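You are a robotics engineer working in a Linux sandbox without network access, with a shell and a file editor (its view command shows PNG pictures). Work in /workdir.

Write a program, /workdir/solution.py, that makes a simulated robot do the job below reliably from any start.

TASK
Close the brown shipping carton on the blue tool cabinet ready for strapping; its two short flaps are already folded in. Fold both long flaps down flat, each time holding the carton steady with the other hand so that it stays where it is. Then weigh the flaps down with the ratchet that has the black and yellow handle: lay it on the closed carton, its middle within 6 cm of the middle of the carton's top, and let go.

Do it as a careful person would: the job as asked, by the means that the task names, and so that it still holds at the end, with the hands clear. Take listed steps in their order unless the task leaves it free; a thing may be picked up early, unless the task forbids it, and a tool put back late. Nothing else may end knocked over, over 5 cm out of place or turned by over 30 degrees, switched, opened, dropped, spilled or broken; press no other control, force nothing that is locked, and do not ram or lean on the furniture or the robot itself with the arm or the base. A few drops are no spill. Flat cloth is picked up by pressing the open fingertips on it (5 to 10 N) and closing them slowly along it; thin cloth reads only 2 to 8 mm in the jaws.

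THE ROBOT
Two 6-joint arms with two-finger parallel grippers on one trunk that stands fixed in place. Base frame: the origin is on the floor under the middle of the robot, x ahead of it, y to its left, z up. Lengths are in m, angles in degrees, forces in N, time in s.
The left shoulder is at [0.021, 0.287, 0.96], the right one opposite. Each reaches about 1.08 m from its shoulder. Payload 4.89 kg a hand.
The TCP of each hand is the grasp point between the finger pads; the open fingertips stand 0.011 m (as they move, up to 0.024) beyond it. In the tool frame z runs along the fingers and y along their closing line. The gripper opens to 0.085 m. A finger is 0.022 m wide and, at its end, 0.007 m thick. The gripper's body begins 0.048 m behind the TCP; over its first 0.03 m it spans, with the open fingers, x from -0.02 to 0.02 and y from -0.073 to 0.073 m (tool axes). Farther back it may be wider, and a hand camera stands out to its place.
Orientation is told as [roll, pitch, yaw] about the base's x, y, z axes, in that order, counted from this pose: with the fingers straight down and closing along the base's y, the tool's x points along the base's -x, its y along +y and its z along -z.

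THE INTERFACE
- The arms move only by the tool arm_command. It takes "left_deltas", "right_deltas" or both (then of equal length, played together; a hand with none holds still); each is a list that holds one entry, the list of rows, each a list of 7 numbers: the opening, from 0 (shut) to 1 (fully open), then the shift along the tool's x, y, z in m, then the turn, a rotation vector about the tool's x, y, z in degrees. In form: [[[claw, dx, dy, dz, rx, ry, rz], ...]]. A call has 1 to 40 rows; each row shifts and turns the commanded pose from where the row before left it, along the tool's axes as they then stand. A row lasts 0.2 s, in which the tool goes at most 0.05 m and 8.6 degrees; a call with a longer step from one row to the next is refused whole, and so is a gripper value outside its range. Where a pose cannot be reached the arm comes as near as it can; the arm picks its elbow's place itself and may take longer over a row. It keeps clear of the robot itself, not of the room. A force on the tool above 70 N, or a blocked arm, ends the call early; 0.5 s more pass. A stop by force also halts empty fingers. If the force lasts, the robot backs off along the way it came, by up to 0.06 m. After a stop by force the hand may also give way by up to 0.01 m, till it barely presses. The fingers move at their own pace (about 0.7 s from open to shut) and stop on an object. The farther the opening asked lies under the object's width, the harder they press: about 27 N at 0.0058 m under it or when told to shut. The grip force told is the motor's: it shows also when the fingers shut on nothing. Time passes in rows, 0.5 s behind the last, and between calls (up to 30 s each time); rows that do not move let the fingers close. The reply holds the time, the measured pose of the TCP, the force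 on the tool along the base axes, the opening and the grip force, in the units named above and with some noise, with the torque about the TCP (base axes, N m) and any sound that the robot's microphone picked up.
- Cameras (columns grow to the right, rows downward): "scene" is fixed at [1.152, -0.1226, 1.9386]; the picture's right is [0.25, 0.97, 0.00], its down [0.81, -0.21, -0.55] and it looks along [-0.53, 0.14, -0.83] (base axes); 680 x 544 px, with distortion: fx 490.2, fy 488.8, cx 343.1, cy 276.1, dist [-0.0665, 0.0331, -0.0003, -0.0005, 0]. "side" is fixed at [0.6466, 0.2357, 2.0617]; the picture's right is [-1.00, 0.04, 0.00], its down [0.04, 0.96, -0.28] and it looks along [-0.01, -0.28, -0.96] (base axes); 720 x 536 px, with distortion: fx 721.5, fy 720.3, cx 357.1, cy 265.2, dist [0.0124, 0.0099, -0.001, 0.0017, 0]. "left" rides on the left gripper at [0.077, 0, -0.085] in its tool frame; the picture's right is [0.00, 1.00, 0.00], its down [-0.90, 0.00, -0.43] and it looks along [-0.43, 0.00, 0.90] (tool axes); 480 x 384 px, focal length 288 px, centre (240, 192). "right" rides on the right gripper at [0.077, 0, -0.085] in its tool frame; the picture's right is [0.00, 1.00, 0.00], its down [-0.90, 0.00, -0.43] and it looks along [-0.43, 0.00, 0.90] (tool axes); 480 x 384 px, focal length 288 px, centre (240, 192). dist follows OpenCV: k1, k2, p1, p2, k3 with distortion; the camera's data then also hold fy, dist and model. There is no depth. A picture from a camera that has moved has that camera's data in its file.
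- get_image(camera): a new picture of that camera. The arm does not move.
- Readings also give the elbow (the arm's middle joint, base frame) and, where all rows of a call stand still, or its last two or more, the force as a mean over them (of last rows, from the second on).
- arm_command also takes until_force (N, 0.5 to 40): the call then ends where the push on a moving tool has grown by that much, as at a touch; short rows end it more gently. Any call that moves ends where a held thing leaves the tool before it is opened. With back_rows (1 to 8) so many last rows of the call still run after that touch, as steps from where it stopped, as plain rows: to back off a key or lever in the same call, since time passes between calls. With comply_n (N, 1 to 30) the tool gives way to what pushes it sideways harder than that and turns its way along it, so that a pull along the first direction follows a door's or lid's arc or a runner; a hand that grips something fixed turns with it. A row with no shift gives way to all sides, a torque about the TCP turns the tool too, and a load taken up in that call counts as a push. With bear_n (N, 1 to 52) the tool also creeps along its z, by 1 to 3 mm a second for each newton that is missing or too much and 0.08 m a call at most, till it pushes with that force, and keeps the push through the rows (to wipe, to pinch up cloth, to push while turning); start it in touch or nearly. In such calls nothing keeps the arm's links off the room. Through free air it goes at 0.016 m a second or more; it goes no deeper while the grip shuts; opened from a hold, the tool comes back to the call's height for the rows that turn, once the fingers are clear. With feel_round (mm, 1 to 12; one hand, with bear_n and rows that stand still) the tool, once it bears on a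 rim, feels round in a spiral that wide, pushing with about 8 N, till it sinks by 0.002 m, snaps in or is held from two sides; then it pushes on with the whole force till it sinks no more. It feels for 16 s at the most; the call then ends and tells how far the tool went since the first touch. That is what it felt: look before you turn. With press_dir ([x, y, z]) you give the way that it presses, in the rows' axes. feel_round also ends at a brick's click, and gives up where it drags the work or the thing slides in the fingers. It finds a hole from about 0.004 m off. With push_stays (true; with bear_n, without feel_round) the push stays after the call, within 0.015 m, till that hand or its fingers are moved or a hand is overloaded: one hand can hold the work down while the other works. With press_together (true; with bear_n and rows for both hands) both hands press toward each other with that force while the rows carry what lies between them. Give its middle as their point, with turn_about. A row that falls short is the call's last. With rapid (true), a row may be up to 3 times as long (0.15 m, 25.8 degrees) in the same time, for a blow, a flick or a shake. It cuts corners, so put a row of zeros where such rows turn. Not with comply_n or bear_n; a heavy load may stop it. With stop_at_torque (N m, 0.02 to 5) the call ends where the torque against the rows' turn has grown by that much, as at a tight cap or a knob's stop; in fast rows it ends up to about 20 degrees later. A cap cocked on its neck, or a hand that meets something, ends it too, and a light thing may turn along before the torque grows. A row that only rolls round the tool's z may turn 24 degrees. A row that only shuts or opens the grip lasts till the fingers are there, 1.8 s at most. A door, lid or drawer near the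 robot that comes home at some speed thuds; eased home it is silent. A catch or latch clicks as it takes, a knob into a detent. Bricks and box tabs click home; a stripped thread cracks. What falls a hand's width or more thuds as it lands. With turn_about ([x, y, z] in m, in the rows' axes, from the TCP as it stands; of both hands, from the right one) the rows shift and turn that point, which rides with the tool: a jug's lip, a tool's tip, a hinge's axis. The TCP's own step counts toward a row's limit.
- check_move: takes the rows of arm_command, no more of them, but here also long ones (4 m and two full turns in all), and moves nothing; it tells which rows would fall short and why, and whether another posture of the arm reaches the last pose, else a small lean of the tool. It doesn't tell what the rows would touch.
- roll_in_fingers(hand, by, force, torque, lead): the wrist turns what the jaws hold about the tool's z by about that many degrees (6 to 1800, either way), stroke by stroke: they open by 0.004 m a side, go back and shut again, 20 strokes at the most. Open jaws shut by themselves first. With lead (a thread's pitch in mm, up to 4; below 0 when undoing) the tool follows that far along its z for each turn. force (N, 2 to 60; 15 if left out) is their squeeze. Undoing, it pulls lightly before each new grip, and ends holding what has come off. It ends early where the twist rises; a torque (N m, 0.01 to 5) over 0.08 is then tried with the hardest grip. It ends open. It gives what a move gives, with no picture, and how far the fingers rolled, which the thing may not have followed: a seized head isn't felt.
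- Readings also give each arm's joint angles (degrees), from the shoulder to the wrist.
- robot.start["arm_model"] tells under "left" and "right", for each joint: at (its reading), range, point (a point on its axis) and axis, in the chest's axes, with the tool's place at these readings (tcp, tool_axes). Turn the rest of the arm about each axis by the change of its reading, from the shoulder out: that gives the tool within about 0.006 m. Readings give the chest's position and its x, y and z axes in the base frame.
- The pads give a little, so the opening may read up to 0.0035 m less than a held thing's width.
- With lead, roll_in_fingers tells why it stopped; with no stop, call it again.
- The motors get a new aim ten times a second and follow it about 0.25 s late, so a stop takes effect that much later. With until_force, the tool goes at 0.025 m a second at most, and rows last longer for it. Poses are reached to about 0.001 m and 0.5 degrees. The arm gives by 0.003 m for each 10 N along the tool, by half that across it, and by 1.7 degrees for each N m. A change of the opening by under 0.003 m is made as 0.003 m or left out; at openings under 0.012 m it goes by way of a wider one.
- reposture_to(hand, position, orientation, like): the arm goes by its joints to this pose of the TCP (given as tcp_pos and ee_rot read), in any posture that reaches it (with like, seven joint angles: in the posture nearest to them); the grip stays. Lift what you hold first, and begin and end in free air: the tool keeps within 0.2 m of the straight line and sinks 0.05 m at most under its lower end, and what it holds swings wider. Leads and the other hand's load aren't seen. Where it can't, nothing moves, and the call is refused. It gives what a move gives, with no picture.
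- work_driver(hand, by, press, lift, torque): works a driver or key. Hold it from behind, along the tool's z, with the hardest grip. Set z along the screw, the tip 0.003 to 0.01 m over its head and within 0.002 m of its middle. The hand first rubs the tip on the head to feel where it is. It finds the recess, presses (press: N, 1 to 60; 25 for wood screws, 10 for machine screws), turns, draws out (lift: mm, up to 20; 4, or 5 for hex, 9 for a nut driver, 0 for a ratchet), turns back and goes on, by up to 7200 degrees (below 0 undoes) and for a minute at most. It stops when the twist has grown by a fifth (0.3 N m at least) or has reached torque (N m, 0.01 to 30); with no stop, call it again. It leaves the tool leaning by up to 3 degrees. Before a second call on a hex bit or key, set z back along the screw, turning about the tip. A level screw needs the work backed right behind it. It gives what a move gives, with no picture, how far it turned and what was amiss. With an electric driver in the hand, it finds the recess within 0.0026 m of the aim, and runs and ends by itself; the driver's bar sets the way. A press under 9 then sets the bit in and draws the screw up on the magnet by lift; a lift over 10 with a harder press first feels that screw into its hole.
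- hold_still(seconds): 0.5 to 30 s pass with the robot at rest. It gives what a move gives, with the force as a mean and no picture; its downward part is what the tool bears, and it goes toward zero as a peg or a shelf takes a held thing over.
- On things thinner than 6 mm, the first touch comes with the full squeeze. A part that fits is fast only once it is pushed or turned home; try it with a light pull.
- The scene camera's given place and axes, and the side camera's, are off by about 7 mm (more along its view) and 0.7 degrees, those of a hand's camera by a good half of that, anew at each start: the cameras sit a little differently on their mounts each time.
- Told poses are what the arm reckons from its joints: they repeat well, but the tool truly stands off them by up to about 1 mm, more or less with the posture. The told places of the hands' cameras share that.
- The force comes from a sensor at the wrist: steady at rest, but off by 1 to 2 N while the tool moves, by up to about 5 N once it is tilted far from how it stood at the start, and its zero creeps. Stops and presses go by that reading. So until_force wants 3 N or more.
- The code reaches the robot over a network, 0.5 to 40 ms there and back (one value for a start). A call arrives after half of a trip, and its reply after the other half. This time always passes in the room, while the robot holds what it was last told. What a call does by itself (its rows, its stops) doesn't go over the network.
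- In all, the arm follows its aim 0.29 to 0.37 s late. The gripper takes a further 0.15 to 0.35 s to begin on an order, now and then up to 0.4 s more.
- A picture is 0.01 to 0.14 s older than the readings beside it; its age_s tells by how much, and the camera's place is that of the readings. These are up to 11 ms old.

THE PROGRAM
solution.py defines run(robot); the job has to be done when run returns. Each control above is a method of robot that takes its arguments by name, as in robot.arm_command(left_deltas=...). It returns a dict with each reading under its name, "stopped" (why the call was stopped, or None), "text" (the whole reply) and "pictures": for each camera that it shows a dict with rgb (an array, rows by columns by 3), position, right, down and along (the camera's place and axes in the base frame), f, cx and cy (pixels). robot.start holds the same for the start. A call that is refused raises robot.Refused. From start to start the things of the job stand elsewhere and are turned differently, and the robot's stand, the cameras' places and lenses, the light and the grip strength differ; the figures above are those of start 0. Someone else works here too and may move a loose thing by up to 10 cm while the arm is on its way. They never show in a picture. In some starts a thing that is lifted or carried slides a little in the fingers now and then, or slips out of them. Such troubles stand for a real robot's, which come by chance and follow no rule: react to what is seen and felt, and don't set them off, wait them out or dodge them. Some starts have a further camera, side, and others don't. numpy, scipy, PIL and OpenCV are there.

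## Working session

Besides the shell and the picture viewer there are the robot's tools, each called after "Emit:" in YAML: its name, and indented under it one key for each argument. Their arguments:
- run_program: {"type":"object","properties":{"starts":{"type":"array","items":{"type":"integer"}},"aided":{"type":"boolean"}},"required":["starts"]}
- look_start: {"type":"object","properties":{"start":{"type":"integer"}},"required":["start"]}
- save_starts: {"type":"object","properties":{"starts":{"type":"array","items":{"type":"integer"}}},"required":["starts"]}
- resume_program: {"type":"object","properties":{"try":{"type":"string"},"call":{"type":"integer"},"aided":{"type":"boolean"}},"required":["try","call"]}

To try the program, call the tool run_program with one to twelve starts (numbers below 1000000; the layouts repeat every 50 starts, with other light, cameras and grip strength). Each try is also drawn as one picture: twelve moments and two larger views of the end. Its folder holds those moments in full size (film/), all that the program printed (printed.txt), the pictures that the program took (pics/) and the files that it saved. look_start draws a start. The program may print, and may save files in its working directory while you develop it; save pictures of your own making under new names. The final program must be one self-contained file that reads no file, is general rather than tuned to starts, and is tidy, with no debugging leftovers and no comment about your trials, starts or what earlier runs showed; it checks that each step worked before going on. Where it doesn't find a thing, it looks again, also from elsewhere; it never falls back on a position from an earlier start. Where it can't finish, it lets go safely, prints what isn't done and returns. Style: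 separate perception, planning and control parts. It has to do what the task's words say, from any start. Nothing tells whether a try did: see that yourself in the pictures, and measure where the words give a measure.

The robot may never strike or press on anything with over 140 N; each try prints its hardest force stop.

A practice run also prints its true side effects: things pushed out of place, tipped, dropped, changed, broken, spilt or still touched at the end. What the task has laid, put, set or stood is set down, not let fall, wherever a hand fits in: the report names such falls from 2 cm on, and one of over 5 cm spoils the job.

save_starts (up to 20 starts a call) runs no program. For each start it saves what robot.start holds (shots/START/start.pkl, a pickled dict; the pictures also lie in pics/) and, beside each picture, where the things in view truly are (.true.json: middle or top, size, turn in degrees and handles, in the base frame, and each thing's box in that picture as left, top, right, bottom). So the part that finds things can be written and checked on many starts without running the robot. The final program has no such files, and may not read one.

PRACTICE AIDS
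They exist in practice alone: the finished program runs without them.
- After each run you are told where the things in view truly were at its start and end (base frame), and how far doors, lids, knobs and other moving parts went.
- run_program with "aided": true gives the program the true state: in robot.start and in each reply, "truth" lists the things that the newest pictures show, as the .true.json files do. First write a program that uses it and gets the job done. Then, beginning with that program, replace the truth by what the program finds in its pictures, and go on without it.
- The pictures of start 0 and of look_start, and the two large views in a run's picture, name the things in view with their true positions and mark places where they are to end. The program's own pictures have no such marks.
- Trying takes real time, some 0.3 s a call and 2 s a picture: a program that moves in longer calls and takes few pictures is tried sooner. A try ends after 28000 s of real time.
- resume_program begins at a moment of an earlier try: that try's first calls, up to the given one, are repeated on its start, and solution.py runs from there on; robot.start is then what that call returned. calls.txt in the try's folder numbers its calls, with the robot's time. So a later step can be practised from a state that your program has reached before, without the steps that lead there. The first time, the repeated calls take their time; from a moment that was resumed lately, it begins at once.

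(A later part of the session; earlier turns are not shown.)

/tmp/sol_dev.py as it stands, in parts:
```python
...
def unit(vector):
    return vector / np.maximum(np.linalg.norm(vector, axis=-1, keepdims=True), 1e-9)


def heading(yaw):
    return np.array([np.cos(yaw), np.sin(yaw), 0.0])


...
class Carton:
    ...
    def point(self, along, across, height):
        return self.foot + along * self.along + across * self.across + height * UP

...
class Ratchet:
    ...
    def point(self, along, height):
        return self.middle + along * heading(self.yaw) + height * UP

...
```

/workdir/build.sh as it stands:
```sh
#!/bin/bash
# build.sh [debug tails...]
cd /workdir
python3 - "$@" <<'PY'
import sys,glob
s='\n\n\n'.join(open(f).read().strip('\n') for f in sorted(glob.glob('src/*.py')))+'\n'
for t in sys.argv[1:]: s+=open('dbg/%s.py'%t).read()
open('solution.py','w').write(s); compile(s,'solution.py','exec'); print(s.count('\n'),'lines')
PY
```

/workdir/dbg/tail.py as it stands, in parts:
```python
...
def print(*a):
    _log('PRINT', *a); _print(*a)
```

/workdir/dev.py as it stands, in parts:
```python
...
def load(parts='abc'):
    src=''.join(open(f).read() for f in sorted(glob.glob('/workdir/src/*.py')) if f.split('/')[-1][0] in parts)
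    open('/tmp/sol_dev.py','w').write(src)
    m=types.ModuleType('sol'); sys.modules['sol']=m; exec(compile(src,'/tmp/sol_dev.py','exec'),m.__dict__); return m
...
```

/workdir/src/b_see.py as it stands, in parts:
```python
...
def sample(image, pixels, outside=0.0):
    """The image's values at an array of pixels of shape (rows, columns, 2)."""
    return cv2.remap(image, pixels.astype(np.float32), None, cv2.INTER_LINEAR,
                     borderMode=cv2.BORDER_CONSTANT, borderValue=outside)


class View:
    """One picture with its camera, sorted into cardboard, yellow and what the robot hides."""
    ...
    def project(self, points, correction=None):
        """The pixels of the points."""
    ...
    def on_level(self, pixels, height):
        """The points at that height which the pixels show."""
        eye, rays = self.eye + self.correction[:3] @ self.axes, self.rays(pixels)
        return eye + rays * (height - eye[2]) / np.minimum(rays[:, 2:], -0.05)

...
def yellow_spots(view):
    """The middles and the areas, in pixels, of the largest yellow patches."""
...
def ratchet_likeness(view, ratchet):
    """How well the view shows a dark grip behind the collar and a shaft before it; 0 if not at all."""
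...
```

```bash
cd /workdir && cat src/d_control.py; cat dbg/tail.py; cat dbg/drop.py; cat lg.py; cat pv.py
```

```text
# =============================================================================
# Control
# =============================================================================

FREE_STEP, CARRY_STEP, NEAR_STEP, FEEL_STEP = 0.04, 0.02, 0.005, 0.001      # lengths of a row
MAX_ROWS = 40
TOUCH, BUMP = 3.5, 6.0      # forces that end a move: at a contact that is sought, and at one that is not
HOLD_PUSH = (3.0, 8.0)      # on the carton's wall and on its top
HOLD_PINCH = 0.004          # the holding fingers close by this once they are seated
SHAFT_WIDTHS = (0.011, 0.021)
CENTRED = 0.04              # how far from the top's middle the ratchet may be left
ATTEMPTS = 16


class Trouble(Exception):
    """A step did not work."""


class Rig:
    """The robot's arms and cameras, spoken to in poses."""

    def __init__(self, robot, arms):
        self.robot, self.arms = robot, arms
        self.reading = dict(robot.start)
        self.cameras = list(robot.start["pictures"])
        self.openings = dict.fromkeys(HANDS, FULL_OPENING)

    def pose(self, hand):
        turn = Rotation.from_euler("xyz", self.reading[f"{hand}_ee_rot"], degrees=True).as_matrix()
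        return self.arms[hand].unwound(pose_of(self.reading[f"{hand}_tcp_pos"], turn @ TOOL_DOWN))

    def width(self, hand):
        return self.reading[f"{hand}_gripper_width"]

    def force(self, hand):
        """The force on the hand, as a mean at rest."""
        self.reading.update(self.robot.hold_still(seconds=0.6))
        return np.array(self.reading[f"{hand}_ft_force"])

    def others(self):
        """For each hand, the spheres round the other arm."""
        return {OTHER[hand]: self.arms[hand].spheres(self.pose(hand), min(self.width(hand), FULL_OPENING))
                for hand in HANDS}

    def view(self, camera):
        for _ in range(4):
            self.reading.update(self.robot.get_image(camera=camera))
            picture = self.reading["pictures"][camera]
            if well_exposed(picture):
                break
        return View(camera, picture, np.concatenate(list(self.others().values())))

    def play(self, hand, steps, **options):
        """Runs steps (shift and turn, in the tool's axes); gives the reason if they were stopped."""
        rows = [[self.openings[hand] / FULL_OPENING, *map(float, step)] for step in steps]
        for first in range(0, len(rows), MAX_ROWS):
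            deltas = {f"{hand}_deltas": [rows[first:first + MAX_ROWS]]}
            self.reading.update(self.robot.arm_command(**deltas, **options))
            if self.reading["stopped"]:
                return self.reading["stopped"]
        return None

    def follow(self, hand, poses, step=FREE_STEP, **options):
        """Moves through the poses, pausing at sharp corners; gives the reason if it was stopped."""
        path = densify([self.pose(hand), *self.arms[hand].unwound(poses)], step)
        axes, legs = axes_of(path), np.diff(path[:, :3], axis=0)
        steps = []
        for k, leg in enumerate(legs):
            if k and unit(leg) @ unit(legs[k - 1]) < 0.7 and np.linalg.norm(legs[k - 1]) > NEAR_STEP:
                steps.append(np.zeros(6))
            turn = Rotation.from_matrix(axes[k].T @ axes[k + 1]).as_rotvec(degrees=True)
            steps.append(np.r_[leg @ axes[k], turn])
        return self.play(hand, steps + [np.zeros(6)], **options)

    def nudge(self, hand, shift, step=NEAR_STEP, **options):
        return self.follow(hand, [shifted(self.pose(hand), shift)], step, **options)

    def feel(self, hand, direction, reach):
        """Creeps along the direction; tells whether it touched something within the reach."""
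        return bool(self.nudge(hand, direction * reach, max(FEEL_STEP, reach / (MAX_ROWS - 2)), until_force=TOUCH))

    def press(self, hand, push, unloaded):
        """Bears on what the hand touches with that push, and keeps it up till the hand next moves."""
        direction = unit(push)
        self.play(hand, np.zeros((10, 6)), bear_n=max(1.0, float((push - unloaded) @ direction)),
                  press_dir=(direction @ axes_of(self.pose(hand))).tolist(), push_stays=True)

    def set_opening(self, hand, opening):
        if opening != self.openings[hand]:
            self.openings[hand] = opening
            self.play(hand, np.zeros((4, 6)))


class Job:
    """The steps of the job, each checked by sight or touch before the next."""

    def __init__(self, robot):
        self.planner = Planner(robot.start)
        self.rig = Rig(robot, self.planner.arms)
        self.carton = None
        self.level = None       # the height of the cabinet's top, once it has been felt
        self.views = []
        self.ways_out = {}      # for each hand that is close to something: an opening and a pose to back off to
        self.failures = []      # poses of steps that did not work

    def attempt(self):
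        """Does what is left of the job."""
        self.locate_carton()
        while standing := self.carton.standing():
            hold, fold = self.choose_closing()
            with self.trying(hold.ready):
                self.hold_carton(hold)
                self.fold_flap(fold.hand, fold.side)
                self.locate_carton()
                if len(self.carton.standing()) >= len(standing):
                    raise Trouble("the flap has not stayed down")
        transfer, ratchet = self.choose_transfer()
        with self.trying(transfer.pick):
            self.pick(transfer, ratchet)
        self.lay(transfer)
        self.check_result()

    def check_result(self):
        self.locate_carton()
        if self.carton.standing():
            raise Trouble("a flap has come up again")
        if np.linalg.norm(self.locate_ratchet().middle - self.carton.top) > CENTRED:
            raise Trouble("the ratchet is not in the middle of the top")

    # --- trying something else after a failure

    @contextmanager
    def trying(self, pose):
        """Counts the pose among the failures unless the block runs through."""
        self.failures.append(pose)
        yield
        self.failures = [failure for failure in self.failures if failure is not pose]

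    def promising(self, hand, pose, approach, opening):
        """Whether the pose has not failed before, and the hand has a way to its approach."""
        return (all(pose_gap(pose, failure) > 0.015 for failure in self.failures)
                and self.way_to(hand, approach, opening, self.carton) is not None)

    # --- moving through free air

    def way_to(self, hand, goal, opening, carton):
        rig = self.rig
        return self.planner.route(hand, rig.pose(hand), goal, min(opening, rig.openings[hand]),
                                  carton, rig.others()[hand])

    def travel(self, hand, goal, opening, carton=None):
        """Takes the hand to the goal, its fingers at the narrower opening on the way."""
        rig = self.rig
        way = self.way_to(hand, goal, opening, carton or self.carton)
        if way is None:
            raise Trouble(f"there is no clear way for the {hand} hand")
        rig.set_opening(hand, min(opening, rig.openings[hand]))
        if rig.follow(hand, way) or pose_gap(rig.pose(hand), goal) > 0.025:
            raise Trouble(f"the {hand} hand did not get through")
        rig.set_opening(hand, opening)

    def back_off(self):
        """Takes the hands off what they touch, the last to come first."""
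        while self.ways_out:
            hand, (opening, pose) = self.ways_out.popitem()
            self.rig.set_opening(hand, opening)
            self.rig.follow(hand, [pose], CARRY_STEP)

    def stand_back(self, carton):
        """Takes both hands to their stations, from where they watch the carton."""
        self.back_off()
        stations = {hand: self.planner.watch(hand, carton, carton.top) for hand in HANDS}
        away = [hand for hand in HANDS if pose_gap(self.rig.pose(hand), stations[hand]) > 0.025]
        away.sort(key=lambda hand: (self.way_to(hand, stations[hand], FULL_OPENING, carton) is None,
                                    -self.rig.pose(hand)[2]))
        for hand in away:
            self.travel(hand, stations[hand], FULL_OPENING, carton)

    # --- looking

    def survey(self):
        """Looks through all cameras; tells whether the carton was seen."""
        self.views = [self.rig.view(camera) for camera in self.rig.cameras]
        carton = find_carton(self.views, self.carton, self.level)
        self.carton = carton or self.carton
        return carton is not None

    def carton_shift(self):
        """Looks again, and gives how far the carton's corners are from where they were taken to be."""
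        before = self.carton
        self.survey()
        return cdist(before.body().corners(), self.carton.body().corners()).min(axis=1).max()

    def locate_carton(self):
        """Finds the carton with the hands out of the way, turning their cameras about if need be."""
        if self.carton or self.survey():
            self.stand_back(self.carton)
            if self.survey():
                return
        for bearing in np.radians([0, -25, 25]):
            self.stand_back(Carton(0.7 * heading(bearing) + CABINET_HEIGHT * UP, 0, (np.pi / 2,) * 2))
            if self.survey():
                return
        raise Trouble("the carton is not to be seen")

    def look_at(self, target, distance, taker=None):
        """Takes a hand's camera to the target, the taker's if it can; gives the ratchet if it shows."""
        looks = self.planner.looks(target, self.carton, self.rig.others(), distance)
        for hand, pose in sorted(looks, key=lambda look: look[0] != taker):
            if self.promising(hand, pose, pose, FULL_OPENING):
                self.travel(hand, pose, FULL_OPENING)
                ratchet = find_ratchet(self.rig.view(hand), self.carton)
                if ratchet is None:
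                    self.failures.append(pose)
                if ratchet is None or hand != taker:
                    self.stand_back(self.carton)
                return ratchet
        return None

    def locate_ratchet(self):
        """The ratchet as the finest of the last views shows it, or else from a search about the carton."""
        carton = self.carton
        sightings = [(np.linalg.norm(view.eye - ratchet.middle) / view.focal[0], ratchet)
                     for view in self.views if (ratchet := find_ratchet(view, carton))]
        if sightings:
            return min(sightings, key=lambda sighting: sighting[0])[1]
        around = [carton.point(0.28 * np.cos(angle), 0.23 * np.sin(angle), 0)
                  for angle in np.radians(range(0, 360, 45))]
        for target in [carton.top] + sorted(around, key=lambda target: abs(target[1])):
            if ratchet := self.look_at(target, 0.36):
                return ratchet
        raise Trouble("the ratchet is not to be seen")

    # --- closing a flap

    def choose_closing(self):
        for hold, fold in self.planner.closings(self.carton, self.rig.others()):
            if self.promising(hold.hand, hold.ready, hold.entry, HOLD_OPENING):
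                return hold, fold
        raise Trouble("the hands cannot reach the carton together")

    def hold_carton(self, hold):
        """Sets one finger against the carton's wall and one on its top, pinches and bears on them."""
        rig, hand = self.rig, hold.hand
        self.travel(hand, hold.entry, HOLD_OPENING)
        if self.carton_shift() > 0.015:
            raise Trouble("the carton has been moved")
        self.ways_out[hand] = (HOLD_OPENING + 0.006, hold.entry)
        if rig.follow(hand, [hold.ready], NEAR_STEP, until_force=BUMP):
            raise Trouble("the holding hand met something early")
        unloaded = rig.force(hand)
        if not rig.feel(hand, hold.inward, HOLD_GAP[0] + 0.015):
            raise Trouble("the holding hand did not find the carton's wall")
        rig.nudge(hand, -0.004 * hold.inward)
        if not rig.feel(hand, -UP, HOLD_GAP[1] + 0.015):
            raise Trouble("the holding hand did not find the carton's top")
        rig.nudge(hand, 0.003 * hold.inward + 0.002 * UP)
        rig.set_opening(hand, HOLD_OPENING - HOLD_PINCH)
        rig.press(hand, HOLD_PUSH[0] * hold.inward - HOLD_PUSH[1] * UP, unloaded)
        if (rig.force(hand) - unloaded) @ UP < HOLD_PUSH[1] / 2:
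            raise Trouble("the holding hand got no firm hold")
        if self.carton_shift() > 0.02:
            raise Trouble("the carton has been moved")

    def fold_flap(self, hand, side):
        """Sweeps the flap down with shut fingers and presses it flat."""
        rig = self.rig
        fold, cost = self.planner.fold(hand, self.carton, side, rig.others()[hand])
        if not np.isfinite(cost):
            raise Trouble("the flap is out of reach")
        self.travel(hand, fold.arc[0], 0.0)
        self.ways_out[hand] = (0.0, fold.arc[0])
        touched = rig.follow(hand, fold.arc[1:], NEAR_STEP, until_force=BUMP) or rig.feel(hand, -UP, 0.022)
        over = rig.pose(hand)[2] - fold.flat[2]
        if not touched or abs(over) > 0.012:
            raise Trouble("the flap did not come to rest on the carton")
        self.level = self.carton.foot[2] + over
        self.carton = self.carton.with_rise(side, 0)

    # --- moving the ratchet

    def choose_transfer(self):
        """A transfer, and the ratchet as a hand's camera has seen it from close by."""
        def best(ratchet):
            transfers = islice(self.planner.transfers(ratchet, self.carton, self.rig.others()), 40)
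            return next((transfer for transfer in transfers if self.promising(
                transfer.hand, transfer.pick, shifted(transfer.pick, HOVER * UP), PICK_OPENING)), None)

        rough = self.locate_ratchet()
        transfer = best(rough)
        ratchet = self.look_at(rough.point(-0.03, 0), 0.28, transfer and transfer.hand)
        if ratchet is None:
            raise Trouble("the ratchet is not where it seemed to be")
        transfer = best(ratchet)
        if transfer is None:
            self.rake(ratchet)
            raise Trouble("the ratchet had to be drawn to where it can be taken")
        return transfer, ratchet

    def rake(self, ratchet):
        """Hooks the shut fingertips behind the ratchet's shaft and draws it sideways over the cabinet."""
        rig = self.rig
        self.stand_back(self.carton)
        for rake in self.planner.rakes(ratchet, self.carton, rig.others()):
            hand, hover = rake.hand, shifted(rake.behind, HOVER * UP + 0.012 * rake.way)
            if not self.promising(hand, rake.behind, hover, 0.0):
                continue
            self.failures.append(rake.behind)
            self.travel(hand, hover, 0.0)
            self.ways_out[hand] = (0.0, hover)
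            rig.nudge(hand, (0.028 - HOVER) * UP, until_force=BUMP)
            if rig.feel(hand, -rake.way, 0.018):
                rig.nudge(hand, 0.0015 * rake.way)
            rig.feel(hand, -UP, 0.028)
            rig.nudge(hand, rake.length * rake.way, until_force=2 * BUMP)
            self.ways_out[hand] = (0.0, shifted(rig.pose(hand), HOVER * UP - 0.01 * rake.way))
            return
        raise Trouble("the ratchet is out of reach")

    def has_ratchet(self, hand):
        return SHAFT_WIDTHS[0] < self.rig.width(hand) < SHAFT_WIDTHS[1]

    def pick(self, transfer, ratchet):
        """Shuts the fingers on the ratchet's shaft, having seen that it still lies between them."""
        rig, hand = self.rig, transfer.hand
        hover = shifted(transfer.pick, HOVER * UP)
        self.travel(hand, hover, PICK_OPENING)
        self.ways_out[hand] = (PICK_OPENING, hover)
        for height in (HOVER / 2, 0):
            rig.follow(hand, [shifted(transfer.pick, height * UP)], NEAR_STEP, until_force=BUMP)
            if collar_miss(rig.view(hand), ratchet) > 0.011:
                raise Trouble("the ratchet has been moved")
            if rig.pose(hand)[2] - transfer.pick[2] > height + 0.004:
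                raise Trouble("the fingers met something on the way down")
        rig.set_opening(hand, 0.0)
        if not self.has_ratchet(hand):
            raise Trouble("the fingers missed the ratchet's shaft")

    def lay(self, transfer):
        """Carries the ratchet over the carton and sets it down; puts it back if the way is blocked."""
        rig, hand = self.rig, transfer.hand
        stopped = rig.follow(hand, transfer.way, CARRY_STEP)
        reached = 1 + int(np.argmin([pose_gap(pose, rig.pose(hand)) for pose in transfer.way[1:]]))
        self.ways_out[hand] = (0.0, transfer.way[reached])
        if not self.has_ratchet(hand):
            raise Trouble("the ratchet slipped out of the fingers")
        if stopped:
            rig.follow(hand, transfer.way[reached - 1::-1], CARRY_STEP)
            self.set_down(hand, transfer.pick)
            raise Trouble("the way to the carton was blocked")
        place, before = transfer.place, self.carton
        if self.carton_shift() > 0.02:
            place = shifted(place, self.carton.top - before.top)
            rig.follow(hand, [shifted(place, CARRY_HEIGHT * UP)], CARRY_STEP)
        self.set_down(hand, place)

    def set_down(self, hand, place):
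        """Lowers the ratchet till it is borne, and lets go."""
        rig = self.rig
        self.ways_out[hand] = (PICK_OPENING, shifted(place, HOVER * UP))
        rig.follow(hand, [shifted(place, 0.012 * UP)], NEAR_STEP, until_force=BUMP)
        if self.has_ratchet(hand):
            rig.feel(hand, -UP, rig.pose(hand)[2] - place[2] + 0.012)
        if not self.has_ratchet(hand):
            self.ways_out[hand] = (0.0, shifted(place, HOVER * UP))
            raise Trouble("the ratchet slipped out of the fingers")
        rig.set_opening(hand, PICK_OPENING)


def run(robot):
    job = Job(robot)
    for _ in range(ATTEMPTS):
        try:
            job.attempt()
            print("Done: the carton is closed and the ratchet lies on it.")
            return
        except (Trouble, robot.Refused) as trouble:
            print(f"Setback: {trouble}.")
    with suppress(Trouble, robot.Refused):
        job.back_off()
        if job.carton:
            job.stand_back(job.carton)
    if job.carton is None or job.carton.standing():
        print("Not done: the long flaps are not both down, and the ratchet is not on the carton.")
    else:
        print("Not done: the flaps are down, but the ratchet has not been laid in the middle of the top.")


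# ---- debug tail (development only)
import time as _time
np.set_printoptions(precision=1, suppress=True, linewidth=200)
_LOG = []
def _log(*a):
    _LOG.append(' '.join(str(x) for x in a)); open('log.txt', 'w').write('\n'.join(_LOG) + '\n')
def _truth(rig):
    t = rig.reading.get('truth') or []
    _T.update({x['name'].replace('empty shipping ', ''): x for x in t})
    return _T
_T = {}
def _wrap(cls, name, after):
    old = getattr(cls, name)
    def new(self, *a, **k):
        r = old(self, *a, **k); after(self, r, *a, **k); return r
    setattr(cls, name, new)
def _t(rig): return '[%.0f]' % rig.reading['time_s']
def _after_survey(job, r):
    c = job.carton; T = _truth(job.rig); e = ''
    if c is None: _log(_t(job.rig), 'survey none'); return
    if 'carton' in T:
        e = np.r_[(c.foot - np.r_[T['carton']['centre'][:2], 0.96]) * 1000, np.degrees(wrap(2 * (c.yaw - np.radians(T['carton']['yaw']))) / 2)]
    _log(_t(job.rig), 'survey', r, c.foot * 1000, '%.1f' % np.degrees(c.yaw), np.degrees(c.rises), 'agr %.2f' % agreement(job.views, c), 'err', e,
         [T[k].get('now') for k in ('carton front flap', 'carton back flap', 'carton left flap', 'carton right flap') if k in T], 'F', [job.rig.reading[h + '_ft_force'] for h in HANDS])
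_wrap(Job, 'survey', _after_survey)
_wrap(Rig, 'view', lambda rig, r, cam: _truth(rig))
def _after_play(rig, r, hand, steps, **k):
    p = rig.pose(hand)
    _log('   ', _t(rig), 'play', hand, len(steps), [*k.values()][:1] or '', p[:3] * 1000, np.degrees(p[3:]), 'w %.1f' % (1000 * rig.width(hand)), 'F', rig.reading[hand + '_ft_force'], 'o', rig.reading[OTHER[hand] + '_ft_force'], rig.reading[OTHER[hand] + '_grip_force'], (r or '')[:70])
_wrap(Rig, 'play', _after_play)
_wrap(Rig, 'force', lambda rig, r, hand: _log('    force', hand, r))
_wrap(Job, 'hold_carton', lambda job, r, hold: _log(_t(job.rig), 'held', hold.hand, 'off seat', (job.rig.pose(hold.hand) - hold.seated)[:3] * 1000, 'inward', hold.inward, 'tilt %.0f' % np.degrees(np.hypot(*hold.seated[3:5]))))
_wrap(Job, 'fold_flap', lambda job, r, hand, side: _log(_t(job.rig), 'folded', hand, side, 'level %.4f' % job.level, 'tilt %.0f' % np.degrees(np.hypot(*job.rig.pose(hand)[3:5])), 'holder F', job.rig.reading[OTHER[hand] + '_ft_force']))
_find = find_ratchet
def find_ratchet(view, carton):
    q = _find(view, carton); e = ''
    if q is not None and 'ratchet' in _T:
        yaw = np.radians(_T['ratchet']['yaw']); d = (q.middle - _T['ratchet']['centre']) * 1000
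        e = np.r_[d @ heading(yaw), d @ heading(yaw + np.pi / 2), np.degrees(wrap(q.yaw - yaw))]
    _log('  ratchet', view.camera, q and (q.middle * 1000, '%.0f' % np.degrees(q.yaw)), 'err', e)
    return q
_collar = collar_miss
def collar_miss(view, r):
    q = _collar(view, r); _log('  collar', '%.1f' % (q * 1000)); return q
_print = print
def print(*a):
    _log('PRINT', *a); _print(*a)

_DROPS = [0.03, 0.015, 0.005, -0.005]
_lay = Job.lay
def _drop_lay(self, transfer):
    if not _DROPS: return _lay(self, transfer)
    d = _DROPS.pop(0); hand = transfer.hand
    way = densify(transfer.way[1:], 0.003)
    pts = np.c_[way[:, :2], np.full(len(way), self.carton.foot[2] + 0.09)]
    k = int(np.argmax(self.carton.body().distance(pts) < d))
    self.rig.follow(hand, list(transfer.way[:2]) + list(way[:k + 1:6]) + [way[k]], CARRY_STEP)
    self.rig.set_opening(hand, 0.04); self.rig.force(hand)
    self.ways_out[hand] = (0.0, way[k])
    self.rig.view('side'); r = _T.get('ratchet', {})
    _log('PRINT drop', d, 'wall %.3f' % self.carton.body().distance(np.r_[r['centre'][:2], 1.05]), 'rel yaw %.0f' % np.degrees(wrap(np.radians(r['yaw']) - self.carton.yaw)), r.get('tilt'), r.get('foot_top_z'))
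    raise Trouble("test drop")
Job.lay = _drop_lay
import sys,glob,re
for d in sorted(glob.glob('runs/%s*'%sys.argv[1]),key=lambda d:int(d.split('start')[1])):
    L=open(d+'/log.txt').read().split('\n'); out=[]; un=None; bias=None
    for k,l in enumerate(L):
        if l.startswith('    force') : 
            f=[float(x) for x in re.findall(r'-?\d+\.\d*',l)]
            if "[6.0]" in L[k-1]: bias=f
        if ' held ' in l and 'off seat' in l:
            inw=[float(x) for x in re.findall(r'-?\d+\.\d*',l.split('inward')[1])][:3]
            off=[float(x) for x in re.findall(r'-?\d+\.\d*',l.split('off seat')[1])][:3]
            out.append('| %s t%s seat %.0f,%.0f F %.1f,%.1f'%(l.split()[2][0],l.split()[-1],sum(a*b for a,b in zip(inw,off)),off[2],-sum(a*(b-c) for a,b,c in zip(inw,f,bias)),f[2]-bias[2]))
        if ' folded ' in l and 'level' in l:
            g=[float(x) for x in re.findall(r'-?\d+\.\d*',l.split('holder F')[1])]
            out.append('>%.1f,%.1f lv %.1f'%(-sum(a*(b-c) for a,b,c in zip(inw,g,bias)),g[2]-bias[2],1000*float(l.split('level')[1].split()[0])-960))
        if l.startswith('  ratchet') and 'play' in L[k-1]: out.append('R'+re.sub(r'\s+',' ',l.split('err')[1]).strip())
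        if l.startswith('  collar'): out.append('c'+re.sub(r'\s+',' ',l[9:]).replace(' 0. ]',']'))
        if l.startswith('PRINT'): out.append('**'+l[6:].replace('Setback: ','')[:38])
    print(d.split('start')[1],*out)
# pv.py name run:indices... : montage of the low hand pictures of a run (numbered in order)
import sys,glob,json,cv2,numpy as np
def low(run):
    return [f for f in sorted(glob.glob('runs/%s/pics/*.json'%run)) if '.true' not in f and f[-9:-5] in ('left','ight') and json.load(open(f))['position'][2]<1.36]
if __name__=='__main__':
    out=[]
    for a in sys.argv[2:]:
        run,ks=a.split(':'); F=low(run)
        if not ks: print([(k,round(json.load(open(f))['position'][2],2)) for k,f in enumerate(F)]); continue
        for k in map(int,ks.split(',')):
            im=cv2.imread(F[k].replace('.json','.png')); cv2.putText(im,'%s %d'%(run,k),(4,14),0,0.45,(0,0,255),1); out.append(im)
    while len(out)%3: out.append(out[0]*0)
    if out: cv2.imwrite('v/%s.png'%sys.argv[1],np.vstack([np.hstack(out[k:k+3]) for k in range(0,len(out),3)]))
```

```bash
cd /workdir && python3 lg.py 013; ./build.sh
```

```text
9 | l t54 seat 3,0 F 5.2,7.7 >3.1,7.6 lv -0.6 | l t45 seat 2,1 F 5.2,7.7 >2.0,7.5 lv 0.1 R[ 1.5 1.5 -0.5] c89.4 **the ratchet has been moved. R[ 0. 1.2 -0.7] c2.0 c2.6 **drop 0.03 wall 0.009 rel yaw -107 91 [ **test drop. R[-3.9 6.7 0.9] **the ratchet is out of reach. R[-3.5 6.9 0.9] **the ratchet is out of reach. R[-3.5 7. 1. ] **the ratchet is out of reach. R[-3.5 6.9 1. ] **the ratchet is out of reach. R[-3.8 7.2 0.9] **the ratchet is out of reach. R[-3.8 6.8 0.9] **the ratchet is out of reach. R[-3.5 6.7 1. ] **the ratchet is out of reach. R[-3.5 6.9 0.9] **the ratchet is out of reach. R[-3.7 7. 0.9] **the ratchet is out of reach. R[-3.4 7. 0.9] **the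 ratchet is out of reach. R[-3.5 7. 0.9] **the ratchet is out of reach. R[-3.9 7.2 0.8] **the ratchet is out of reach. R[-3.8 7.2 1. ] **the ratchet is out of reach. R[-3.8 7. 0.9] **the ratchet is out of reach. **Not done: the flaps are down, but the 
11 | r t54 seat 1,1 F 4.8,6.2 >1.1,8.7 lv 0.7 | l t45 seat -1,1 F 5.9,7.7 >1.9,7.3 lv -0.4 R **the ratchet is not where it seemed to  R **the ratchet is not where it seemed to  R[ 0.4 0.8 -0.4] c1.7 c1.3 **drop 0.03 wall 0.045 rel yaw -15 0 [0. **test drop. R[-0.1 1.3 -0.2] c4.8 c3.9 **drop 0.015 wall 0.147 rel yaw 90 91 [0 **test drop. R[ 2.1 -5.3 -1.1] c2.9 c2.7 **drop 0.005 wall 0.151 rel yaw -83 177  **test drop. R[-0.6 -0.4 -0.9] c1.7 c2.9 **drop -0.005 wall 0.138 rel yaw 91 0 [0 **test drop. R[2. 1.8 0.2] c2.2 c1.9 **Done: the carton is closed and the rat
17 | r t54 seat 2,4 F 3.8,8.2 >1.5,8.2 lv -0.6 | l t45 seat -0,1 F 5.1,6.2 >2.6,8.2 lv 0.2 R[-0.5 1.6 0.2] c0.8 c0.6 **drop 0.03 wall 0.090 rel yaw -127 11 [ **test drop. R[ 0.4 -2.5 -0.6] c1.9 c5.8 **drop 0.015 wall 0.046 rel yaw 1 4 [0.9 **test drop. R[-1.1 0.2 0.5] **the ratchet had to be drawn to where i R[-1.1 0.1 0.2] **the ratchet had to be drawn to where i R[-0.4 1.1 -0.4] c0.9 c1.2 **drop 0.005 wall 0.090 rel yaw -40 0 [0 **test drop. R[-1.2 -1.6 -1. ] **the ratchet had to be drawn to where i R[-1. -2.6 -1. ] c1.8 c0.9 **drop -0.005 wall 0.111 rel yaw 47 127  **test drop. R[-0.6 6.1 0.9] c1.0 c1.2 **Done: the carton is closed and the rat
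19 | l t54 seat 1,2 F 4.3,7.1 >2.6,9.0 lv -0.6 | l t45 seat -3,1 F 4.4,7.0 >2.8,7.4 lv -0.6 R[-0.4 -2.9 0.1] c62.5 **the ratchet has been moved. R[ 2. -2.6 -0.5] c2.3 c2.9 **drop 0.03 wall 0.166 rel yaw -123 0 [0 **test drop. R[ 2.8 -0.7 0.1] c1.8 c2.6 **drop 0.015 wall 0.108 rel yaw -55 126  **test drop. R[-3.3 -1.7 -0.6] c7.9 c7.9 **drop 0.005 wall 0.152 rel yaw 170 91 [ **test drop. R[-0. -9.4 -1.2] c9.3 c10.0 **drop -0.005 wall 0.110 rel yaw -18 0 [ **test drop. R[-1. 3. -0.2] c9.3 c9.6 **Done: the carton is closed and the rat
1292 lines
```

Emit:
run_program:
  starts: [12,14,16,17]

```text
start 12: the program ran to its end; ended at 190 s after 102 calls; force stops 0; side effects: none; picture: runs/014_start12/film.png
truly, at the start (base frame, m): empty shipping carton middle [0.6, 0.148, 1.051], turned 0.0 degrees; empty shipping carton front flap middle [0.6, 0.068, 1.192], turned to -35.2 degrees (shut -90.0, open 60.0); empty shipping carton back flap middle [0.6, 0.228, 1.192], turned to -35.2 degrees (shut -90.0, open 60.0); ratchet middle [0.65, -0.198, 0.976], turned -140.0 degrees; empty shipping carton left flap middle [0.494, 0.148, 1.142], turned to -90.0 degrees (shut -90.0, open 60.0); spanner middle [0.45, -0.102, 0.964], turned -90.0 degrees; aluminium block middle [0.54, 0.148, 1.016], turned -90.0 degrees; empty shipping carton right flap middle [0.706, 0.148, 1.142], turned to -90.0 degrees (shut -90.0, open 60.0)
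truly, at the end (base frame, m): empty shipping carton middle [0.603, 0.148, 1.051], turned 0.0 degrees; empty shipping carton front flap middle [0.603, 0.091, 1.147], turned to -90.0 degrees (shut -90.0, open 60.0); empty shipping carton back flap middle [0.603, 0.204, 1.147], turned to -90.0 degrees (shut -90.0, open 60.0); ratchet middle [0.602, 0.151, 1.165], turned -90.0 degrees; empty shipping carton left flap middle [0.497, 0.148, 1.142], turned to -90.0 degrees (shut -90.0, open 60.0)
truly, parts that move: empty shipping carton front flap turns from -90 (shut) to 60 (open) degrees: -35.2 at the start, -90 to -35.2 on the way, -90 at the end; empty shipping carton back flap turns from -90 (shut) to 60 (open) degrees: -35.2 at the start, -90 to -35.2 on the way, -90 at the end; empty shipping carton left flap turns from -90 (shut) to 60 (open) degrees: -90 at the start, -90 to -90 on the way, -90 at the end; empty shipping carton right flap turns from -90 (shut) to 60 (open) degrees: -90 at the start, -90 to -90 on the way, -90 at the end; top tool cabinet drawer slides from 0 (shut) to 375 (open) mm: 0 at the start, 0 to 0 on the way, 0 at the end; second tool cabinet drawer slides from 0 (shut) to 375 (open) mm: 0 at the start, 0 to 0 on the way, 0 at the end; third tool cabinet drawer slides from 0 (shut) to 375 (open) mm: 0 at the start, 0 to 0 on the way, 0 at the end
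Done: the carton is closed and the ratchet lies on it.

start 14: the program ran to its end; ended at 194 s after 102 calls; force stops 0; side effects: none; picture: runs/014_start14/film.png
truly, at the start (base frame, m): empty shipping carton middle [0.65, -0.175, 1.051], turned 180.0 degrees; empty shipping carton front flap middle [0.65, -0.095, 1.192], turned to -35.2 degrees (shut -90.0, open 60.0); empty shipping carton back flap middle [0.65, -0.255, 1.192], turned to -35.2 degrees (shut -90.0, open 60.0); ratchet middle [0.569, 0.085, 0.976], turned 13.0 degrees; empty shipping carton right flap middle [0.544, -0.175, 1.142], turned to -90.0 degrees (shut -90.0, open 60.0)
truly, at the end (base frame, m): empty shipping carton middle [0.653, -0.175, 1.051], turned 180.0 degrees; empty shipping carton front flap middle [0.653, -0.119, 1.147], turned to -90.0 degrees (shut -90.0, open 60.0); empty shipping carton back flap middle [0.653, -0.232, 1.147], turned to -90.0 degrees (shut -90.0, open 60.0); ratchet middle [0.653, -0.171, 1.165], turned 89.0 degrees; empty shipping carton right flap middle [0.547, -0.175, 1.142], turned to -90.0 degrees (shut -90.0, open 60.0)
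truly, parts that move: empty shipping carton front flap turns from -90 (shut) to 60 (open) degrees: -35.2 at the start, -90 to -35.2 on the way, -90 at the end; empty shipping carton back flap turns from -90 (shut) to 60 (open) degrees: -35.2 at the start, -90 to -35.2 on the way, -90 at the end; empty shipping carton right flap turns from -90 (shut) to 60 (open) degrees: -90 at the start, -90 to -90 on the way, -90 at the end; empty shipping carton left flap turns from -90 (shut) to 60 (open) degrees: -90 at the start, -90 to -90 on the way, -90 at the end; top tool cabinet drawer slides from 0 (shut) to 375 (open) mm: 0 at the start, 0 to 0 on the way, 0 at the end
Done: the carton is closed and the ratchet lies on it.

start 16: the program ran to its end; ended at 195 s after 102 calls; force stops 0; side effects: none; picture: runs/014_start16/film.png
truly, at the start (base frame, m): empty shipping carton middle [0.656, -0.216, 1.051], turned -79.0 degrees; empty shipping carton front flap middle [0.578, -0.231, 1.192], turned to -35.2 degrees (shut -90.0, open 60.0); empty shipping carton back flap middle [0.735, -0.2, 1.192], turned to -35.2 degrees (shut -90.0, open 60.0); ratchet middle [0.642, 0.111, 0.976], turned 97.0 degrees; empty shipping carton left flap middle [0.636, -0.112, 1.142], turned to -90.0 degrees (shut -90.0, open 60.0); empty shipping carton right flap middle [0.676, -0.32, 1.142], turned to -90.0 degrees (shut -90.0, open 60.0)
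truly, at the end (base frame, m): empty shipping carton middle [0.657, -0.218, 1.051], turned -79.0 degrees; empty shipping carton front flap middle [0.601, -0.229, 1.147], turned to -90.0 degrees (shut -90.0, open 60.0); empty shipping carton back flap middle [0.712, -0.208, 1.147], turned to -90.0 degrees (shut -90.0, open 60.0); ratchet middle [0.655, -0.222, 1.165], turned 11.0 degrees; empty shipping carton right flap middle [0.677, -0.322, 1.142], turned to -90.0 degrees (shut -90.0, open 60.0); spray bottle trigger middle [0.476, 0.564, 1.105], turned to -0.0 degrees (shut 0.0, open 20.0); empty shipping carton left flap middle [0.636, -0.114, 1.142], turned to -90.0 degrees (shut -90.0, open 60.0)
truly, parts that move: empty shipping carton front flap turns from -90 (shut) to 60 (open) degrees: -35.2 at the start, -90 to -35.2 on the way, -90 at the end; empty shipping carton back flap turns from -90 (shut) to 60 (open) degrees: -35.2 at the start, -90 to -35.2 on the way, -90 at the end; empty shipping carton left flap turns from -90 (shut) to 60 (open) degrees: -90 at the start, -90 to -90 on the way, -90 at the end; empty shipping carton right flap turns from -90 (shut) to 60 (open) degrees: -90 at the start, -90 to -90 on the way, -90 at the end; spray bottle trigger turns from 0 (shut) to 20 (open) degrees: -0 at the start, -0 to -0 on the way, -0 at the end; top tool cabinet drawer slides from 0 (shut) to 375 (open) mm: 0 at the start, 0 to 0 on the way, 0 at the end; second tool cabinet drawer slides from 0 (shut) to 375 (open) mm: 0 at the start, 0 to 0 on the way, 0 at the end; third tool cabinet drawer slides from 0 (shut) to 375 (open) mm: 0 at the start, 0 to 0 on the way, 0 at the end
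Done: the carton is closed and the ratchet lies on it.

start 17: the program ran to its end; ended at 195 s after 102 calls; force stops 0; side effects: none; picture: runs/014_start17/film.png
truly, at the start (base frame, m): empty shipping carton middle [0.8, 0.117, 1.051], turned 0.0 degrees; empty shipping carton front flap middle [0.8, 0.037, 1.192], turned to -35.3 degrees (shut -90.0, open 60.0); empty shipping carton back flap middle [0.8, 0.197, 1.192], turned to -35.5 degrees (shut -90.0, open 60.0); ratchet middle [0.777, -0.229, 0.976], turned 69.0 degrees; empty shipping carton left flap middle [0.694, 0.117, 1.142], turned to -90.0 degrees (shut -90.0, open 60.0)
truly, at the end (base frame, m): empty shipping carton middle [0.802, 0.116, 1.051], turned 0.0 degrees; empty shipping carton front flap middle [0.802, 0.06, 1.147], turned to -90.0 degrees (shut -90.0, open 60.0); empty shipping carton back flap middle [0.802, 0.173, 1.147], turned to -90.0 degrees (shut -90.0, open 60.0); ratchet middle [0.799, 0.114, 1.165], turned 70.0 degrees
truly, parts that move: empty shipping carton front flap turns from -90 (shut) to 60 (open) degrees: -35.3 at the start, -90 to -35.3 on the way, -90 at the end; empty shipping carton back flap turns from -90 (shut) to 60 (open) degrees: -35.5 at the start, -90 to -35.5 on the way, -90 at the end; empty shipping carton left flap turns from -90 (shut) to 60 (open) degrees: -90 at the start, -90 to -90 on the way, -90 at the end; empty shipping carton right flap turns from -90 (shut) to 60 (open) degrees: -90 at the start, -90 to -90 on the way, -90 at the end; top tool cabinet drawer slides from 0 (shut) to 375 (open) mm: 0 at the start, 0 to 0 on the way, 0 at the end; second tool cabinet drawer slides from 0 (shut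) to 375 (open) mm: 0 at the start, 0 to 0 on the way, 0 at the end; third tool cabinet drawer slides from 0 (shut) to 375 (open) mm: 0 at the start, 0 to 0 on the way, 0 at the end; fourth tool cabinet drawer slides from 0 (shut) to 375 (open) mm: 0 at the start, 0 to 0 on the way, 0 at the end
Done: the carton is closed and the ratchet lies on it.
```

```bash
cd /workdir; python3 pv.py a 013_start11: ; python3 pv.py a 013_start11:0,1,2,3,4,5; grep -n "ratchet\|PRINT" runs/013_start11/log.txt | head -40; cat dev.py
```

```text
[(0, 1.22), (1, 1.18), (2, 1.24), (3, 1.2), (4, 1.24), (5, 1.23), (6, 1.23), (7, 1.11), (8, 1.07), (9, 1.24), (10, 1.08), (11, 1.04), (12, 1.23), (13, 1.11), (14, 1.07), (15, 1.24), (16, 1.11), (17, 1.07), (18, 1.23), (19, 1.11), (20, 1.07), (21, 1.3), (22, 1.3), (23, 1.3), (24, 1.3)]
59:  ratchet scene (array([563.3, 176.1, 959.6]), '-51') err [-5.9 -2.6  0.8]
60:  ratchet right None err 
61:  ratchet left None err 
62:  ratchet side (array([567. , 172.7, 959.6]), '-52') err [-0.9 -1.8 -0.2]
64:  ratchet right None err 
66:PRINT Setback: the ratchet is not where it seemed to be.
68:  ratchet scene (array([563.3, 177.4, 959.6]), '-51') err [-6.9 -1.8  0.6]
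69:  ratchet right None err 
70:  ratchet left None err 
71:  ratchet side (array([567.3, 173.8, 959.6]), '-52') err [-1.7 -0.9 -0.4]
73:  ratchet right None err 
75:PRINT Setback: the ratchet is not where it seemed to be.
77:  ratchet scene (array([563.8, 176.8, 959.6]), '-51') err [-6.2 -1.7  0.7]
78:  ratchet right None err 
79:  ratchet left None err 
80:  ratchet side (array([567.3, 173.4, 959.6]), '-52') err [-1.4 -1.1 -0.5]
82:  ratchet right (array([569.9, 173.2, 959.6]), '-52') err [ 0.4  0.8 -0.4]
93:PRINT drop 0.03 wall 0.045 rel yaw -15 0 [0.96, 0.992]
94:PRINT Setback: test drop.
100:  ratchet scene None err 
101:  ratchet right None err 
102:  ratchet left (array([631.1, -28.6, 959.6]), '-12') err [0.  0.4 0.3]
103:  ratchet side (array([629. , -28.9, 959.6]), '-12') err [-2.  -0.4 -0.3]
105:  ratchet left (array([631.2, -27.7, 959.6]), '-12') err [-0.1  1.3 -0.2]
116:PRINT drop 0.015 wall 0.147 rel yaw 90 91 [0.957, 0.994]
117:PRINT Setback: test drop.
123:  ratchet scene None err 
124:  ratchet right None err 
125:  ratchet left (array([604.5,  62. , 959.6]), '93') err [-9.4 -6.  -0.5]
126:  ratchet side (array([602.3,  70.8, 959.6]), '92') err [-0.5 -4.3 -1. ]
128:  ratchet right (array([603.2,  73.3, 959.6]), '92') err [ 2.1 -5.3 -1.1]
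139:PRINT drop 0.005 wall 0.151 rel yaw -83 177 [0.95, 0.994]
140:PRINT Setback: test drop.
146:  ratchet scene (array([578.2,  79.7, 959.6]), '-82') err [-7.  -6.7 -2.3]
147:  ratchet right None err 
148:  ratchet left None err 
149:  ratchet side (array([584.5,  76.1, 959.6]), '-80') err [-2.4 -1.1 -0.3]
151:  ratchet right (array([585.5,  74.6, 959.6]), '-81') err [-0.6 -0.4 -0.9]
162:PRINT drop -0.005 wall 0.138 rel yaw 91 0 [0.96, 0.992]
163:PRINT Setback: test drop.
import pickle,json,glob,sys,types
import numpy as np
def load(parts='abc'):
    src=''.join(open(f).read() for f in sorted(glob.glob('/workdir/src/*.py')) if f.split('/')[-1][0] in parts)
    open('/tmp/sol_dev.py','w').write(src)
    m=types.ModuleType('sol'); sys.modules['sol']=m; exec(compile(src,'/tmp/sol_dev.py','exec'),m.__dict__); return m
def shot(i):
    s=pickle.load(open(f'/workdir/shots/{i}/start.pkl','rb')); th={}
    for f in glob.glob(f'/workdir/shots/{i}/pics/*.true.json'):
        for t in json.load(open(f))['things']: th[t['name']]=t
    return s,th
def truth(m,th):
    c=th['empty shipping carton']; r=th['ratchet']
    return m.Carton(np.array(c['centre'][:2]+[0.96]),np.radians(c['yaw']),(np.radians(54.8),)*2), m.Ratchet(np.array(r['centre'][:2]+[0.96]),np.radians(r['yaw']))
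```

View /workdir/v/a.png

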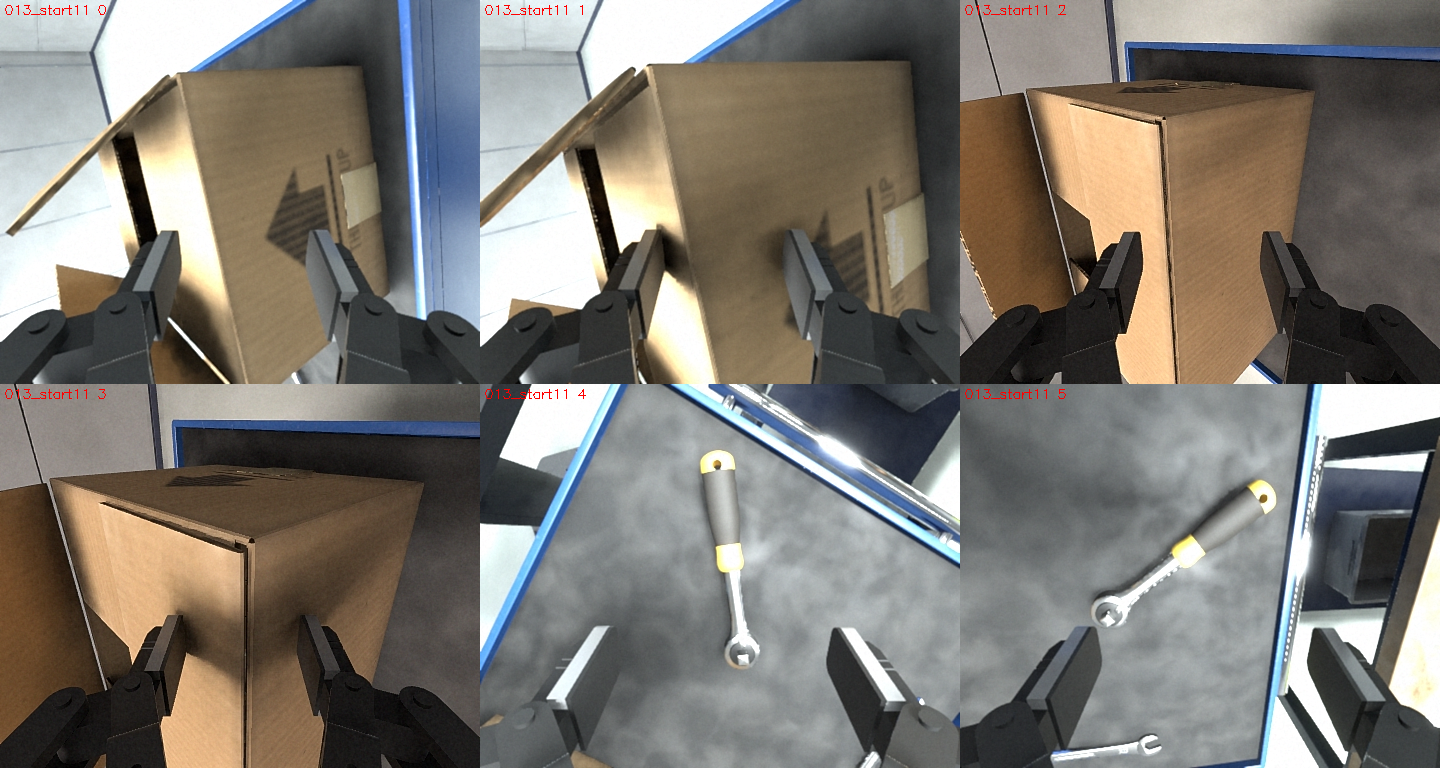

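```bash
cd /workdir && cat t_yel.py; cat t_see.py; cat > t_dbg.py <<'E'
import sys,json,cv2,numpy as np,dev,pv
m=dev.load()
def pic(f):
    d=json.load(open(f)); d['rgb']=cv2.imread(f.replace('.json','.png'))[...,::-1].copy(); return d
F=pv.low('013_start11')
print(json.load(open(F[4])))
c=m.Carton(np.array([0.65,-0.2,0.96]),0,(0,0))
for k in (4,5,6):
    p=pic(F[k]); v=m.View('right',p,np.array([[0,0,0,0.01]]))
    mid,ar=m.yellow_spots(v); sp=v.on_level(mid,0.972); sizes=np.sqrt(ar)*((sp-v.eye)@v.axes[2])/v.focal[0]
    print(mid[:4],sizes[:4],np.linalg.norm(sp[0]-sp[1]))
    for a,b in ((0,1),(1,0)):
        span=sp[b]-sp[a]; r=m.Ratchet(sp[b]-m.COLLAR_AT*m.unit(span)-0.012*m.UP,np.arctan2(span[1],span[0]))
        def col(first,last,asides):
            pts=np.array([[r.point(al,0.012)+s*m.heading(r.yaw+np.pi/2) for s in asides] for al in np.linspace(first,last,10)])
            return m.sample(v.logs,v.project(pts),outside=4.0)
        def so(first,last):
            body,ground=col(first,last,(-0.004,0,0.004)),col(first,last,(-0.024,0.024))
            return np.minimum(np.linalg.norm(body[:,:,None]-ground[:,None],axis=3).min(axis=2).max(axis=1),1).mean()
        print(' ',m.ratchet_likeness(v,r),col(-0.075,-0.03,(-0.003,0,0.003))[...,0].mean(),col(-0.011,-0.005,(-0.003,0,0.003))[...,0].mean(),so(0.014,0.092),so(-0.183,-0.113))
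E
python3 t_dbg.py
```

```text
import dev,pv,json,cv2,sys,numpy as np
m=dev.load('ab'); out=[]
for run,k in (('012_start11',23),('012_start11',26),('012_start11',4),('012_start11',20),('011_start10',4),('012_start13',7),('012_start11',25),('012_start9',7)):
    f=pv.low(run)[k]; p=json.load(open(f)); p['rgb']=cv2.imread(f.replace('.json','.png'))[...,::-1]
    v=m.View('left',p,np.zeros((0,4))); im=p['rgb'][...,::-1].copy()
    mid,ar=m.yellow_spots(v); c=mid[:2].mean(0).astype(int); x0,y0=np.clip(c-70,0,[340,244])
    im=cv2.resize(im[y0:y0+140,x0:x0+140],None,fx=2.5,fy=2.5); ms=cv2.resize(v.yellow.astype(np.uint8)[y0:y0+140,x0:x0+140],None,fx=2.5,fy=2.5,interpolation=0)
    cv2.drawContours(im,cv2.findContours(ms,cv2.RETR_LIST,1)[0],-1,(255,0,0),1)
    for q in mid[:3]: cv2.circle(im,tuple(((q-[x0,y0]+0.5)*2.5).astype(int).tolist()),2,(0,0,255),-1)
    out.append(im)
    if k==23: y,x=int(mid[0][1]),int(mid[0][0]); print(p['rgb'][y,x-10:x+24:2].tolist())
cv2.imwrite('v/x.png',np.vstack([np.hstack(out[:4]),np.hstack(out[4:])]))
import dev,time,sys,numpy as np
m=dev.load('abc'); np.set_printoptions(precision=1,suppress=True,linewidth=200)
cams=sys.argv[1].split(','); E=[]
for i in (map(int,sys.argv[2:]) if len(sys.argv)>2 else range(40)):
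    s,th=dev.shot(i); c,r=dev.truth(m,th); P=m.Planner(s)
    sp=np.concatenate([P.arms[h].spheres(np.r_[s[h+'_tcp_pos'],0,0,0],0.085) for h in m.HANDS]); sp=sp[sp[:,0]>0.2]
    t=time.time(); V=[m.View(k,p,sp) for k,p in s['pictures'].items() if k in cams]
    f=m.find_carton(V); t=time.time()-t
    if f is None: print(i,'NONE'); continue
    e=np.r_[(f.foot-c.foot)*1000,np.degrees(m.wrap(2*(f.yaw-c.yaw))/2),np.degrees(f.rises)-54.8]; E.append(e); ag=m.agreement(V,f)
    rs=[]; bad=False
    for v in V:
        q=m.find_ratchet(v,f)
        if q is None: rs.append('-')
        else:
            d=(q.middle-r.middle)*1000; a=np.degrees(m.wrap(q.yaw-r.yaw)); rs.append('%.0f,%.0f,%.0f'%(d@m.heading(r.yaw),d@m.heading(r.yaw+np.pi/2),a)); bad|=np.linalg.norm(d)>25 or abs(a)>10
    if len(sys.argv)>2 or bad or ag<0.88 or np.abs(e[:3]).max()>8 or np.abs(e[3:]).max()>4 or i<6: print(i,'%.1fs'%t,e,'%.2f'%ag,rs)
print('mean',np.mean(E,0),'sd',np.std(E,0),'max',np.abs(E).max(0))
{'position': [0.5475, 0.1965, 1.2383], 'right': [0.8649, 0.5019, -0.0052], 'down': [0.4972, -0.855, 0.1473], 'along': [0.0695, -0.1299, -0.9891], 'f': 288.2, 'cx': 240.0, 'cy': 192.0, 'age_s': 0.086}
[[249.14539007 173.28596758]
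 [236.51086957  77.68227425]] [0.02460235 0.02242989] 0.08522684844824611
  0.0 5.2957 5.392768 0.22215514 0.796888
  0.0 5.299677 5.562044 0.778381 0.29106826
[[466.9979873  296.0224493 ]
 [226.63900709 163.29787234]
 [301.53177139 108.78878239]
 [474.0952381  191.5       ]] [0.04447103 0.02069474 0.02034396 0.00901804] 0.3693708916000154
  0.0 5.084238 5.5609055 0.18251525 0.7447658
  0.0 5.5085235 5.559691 0.0072158575 0.4521193
[[239.93418418  77.41341341]
 [248.66666667 174.12787587]] [0.02273673 0.02431557] 0.08498687994836275
  0.643448 5.0901284 5.5624647 0.9124774 0.2690294
  0.0 5.0787306 5.3190427 0.34870902 0.9441484
```

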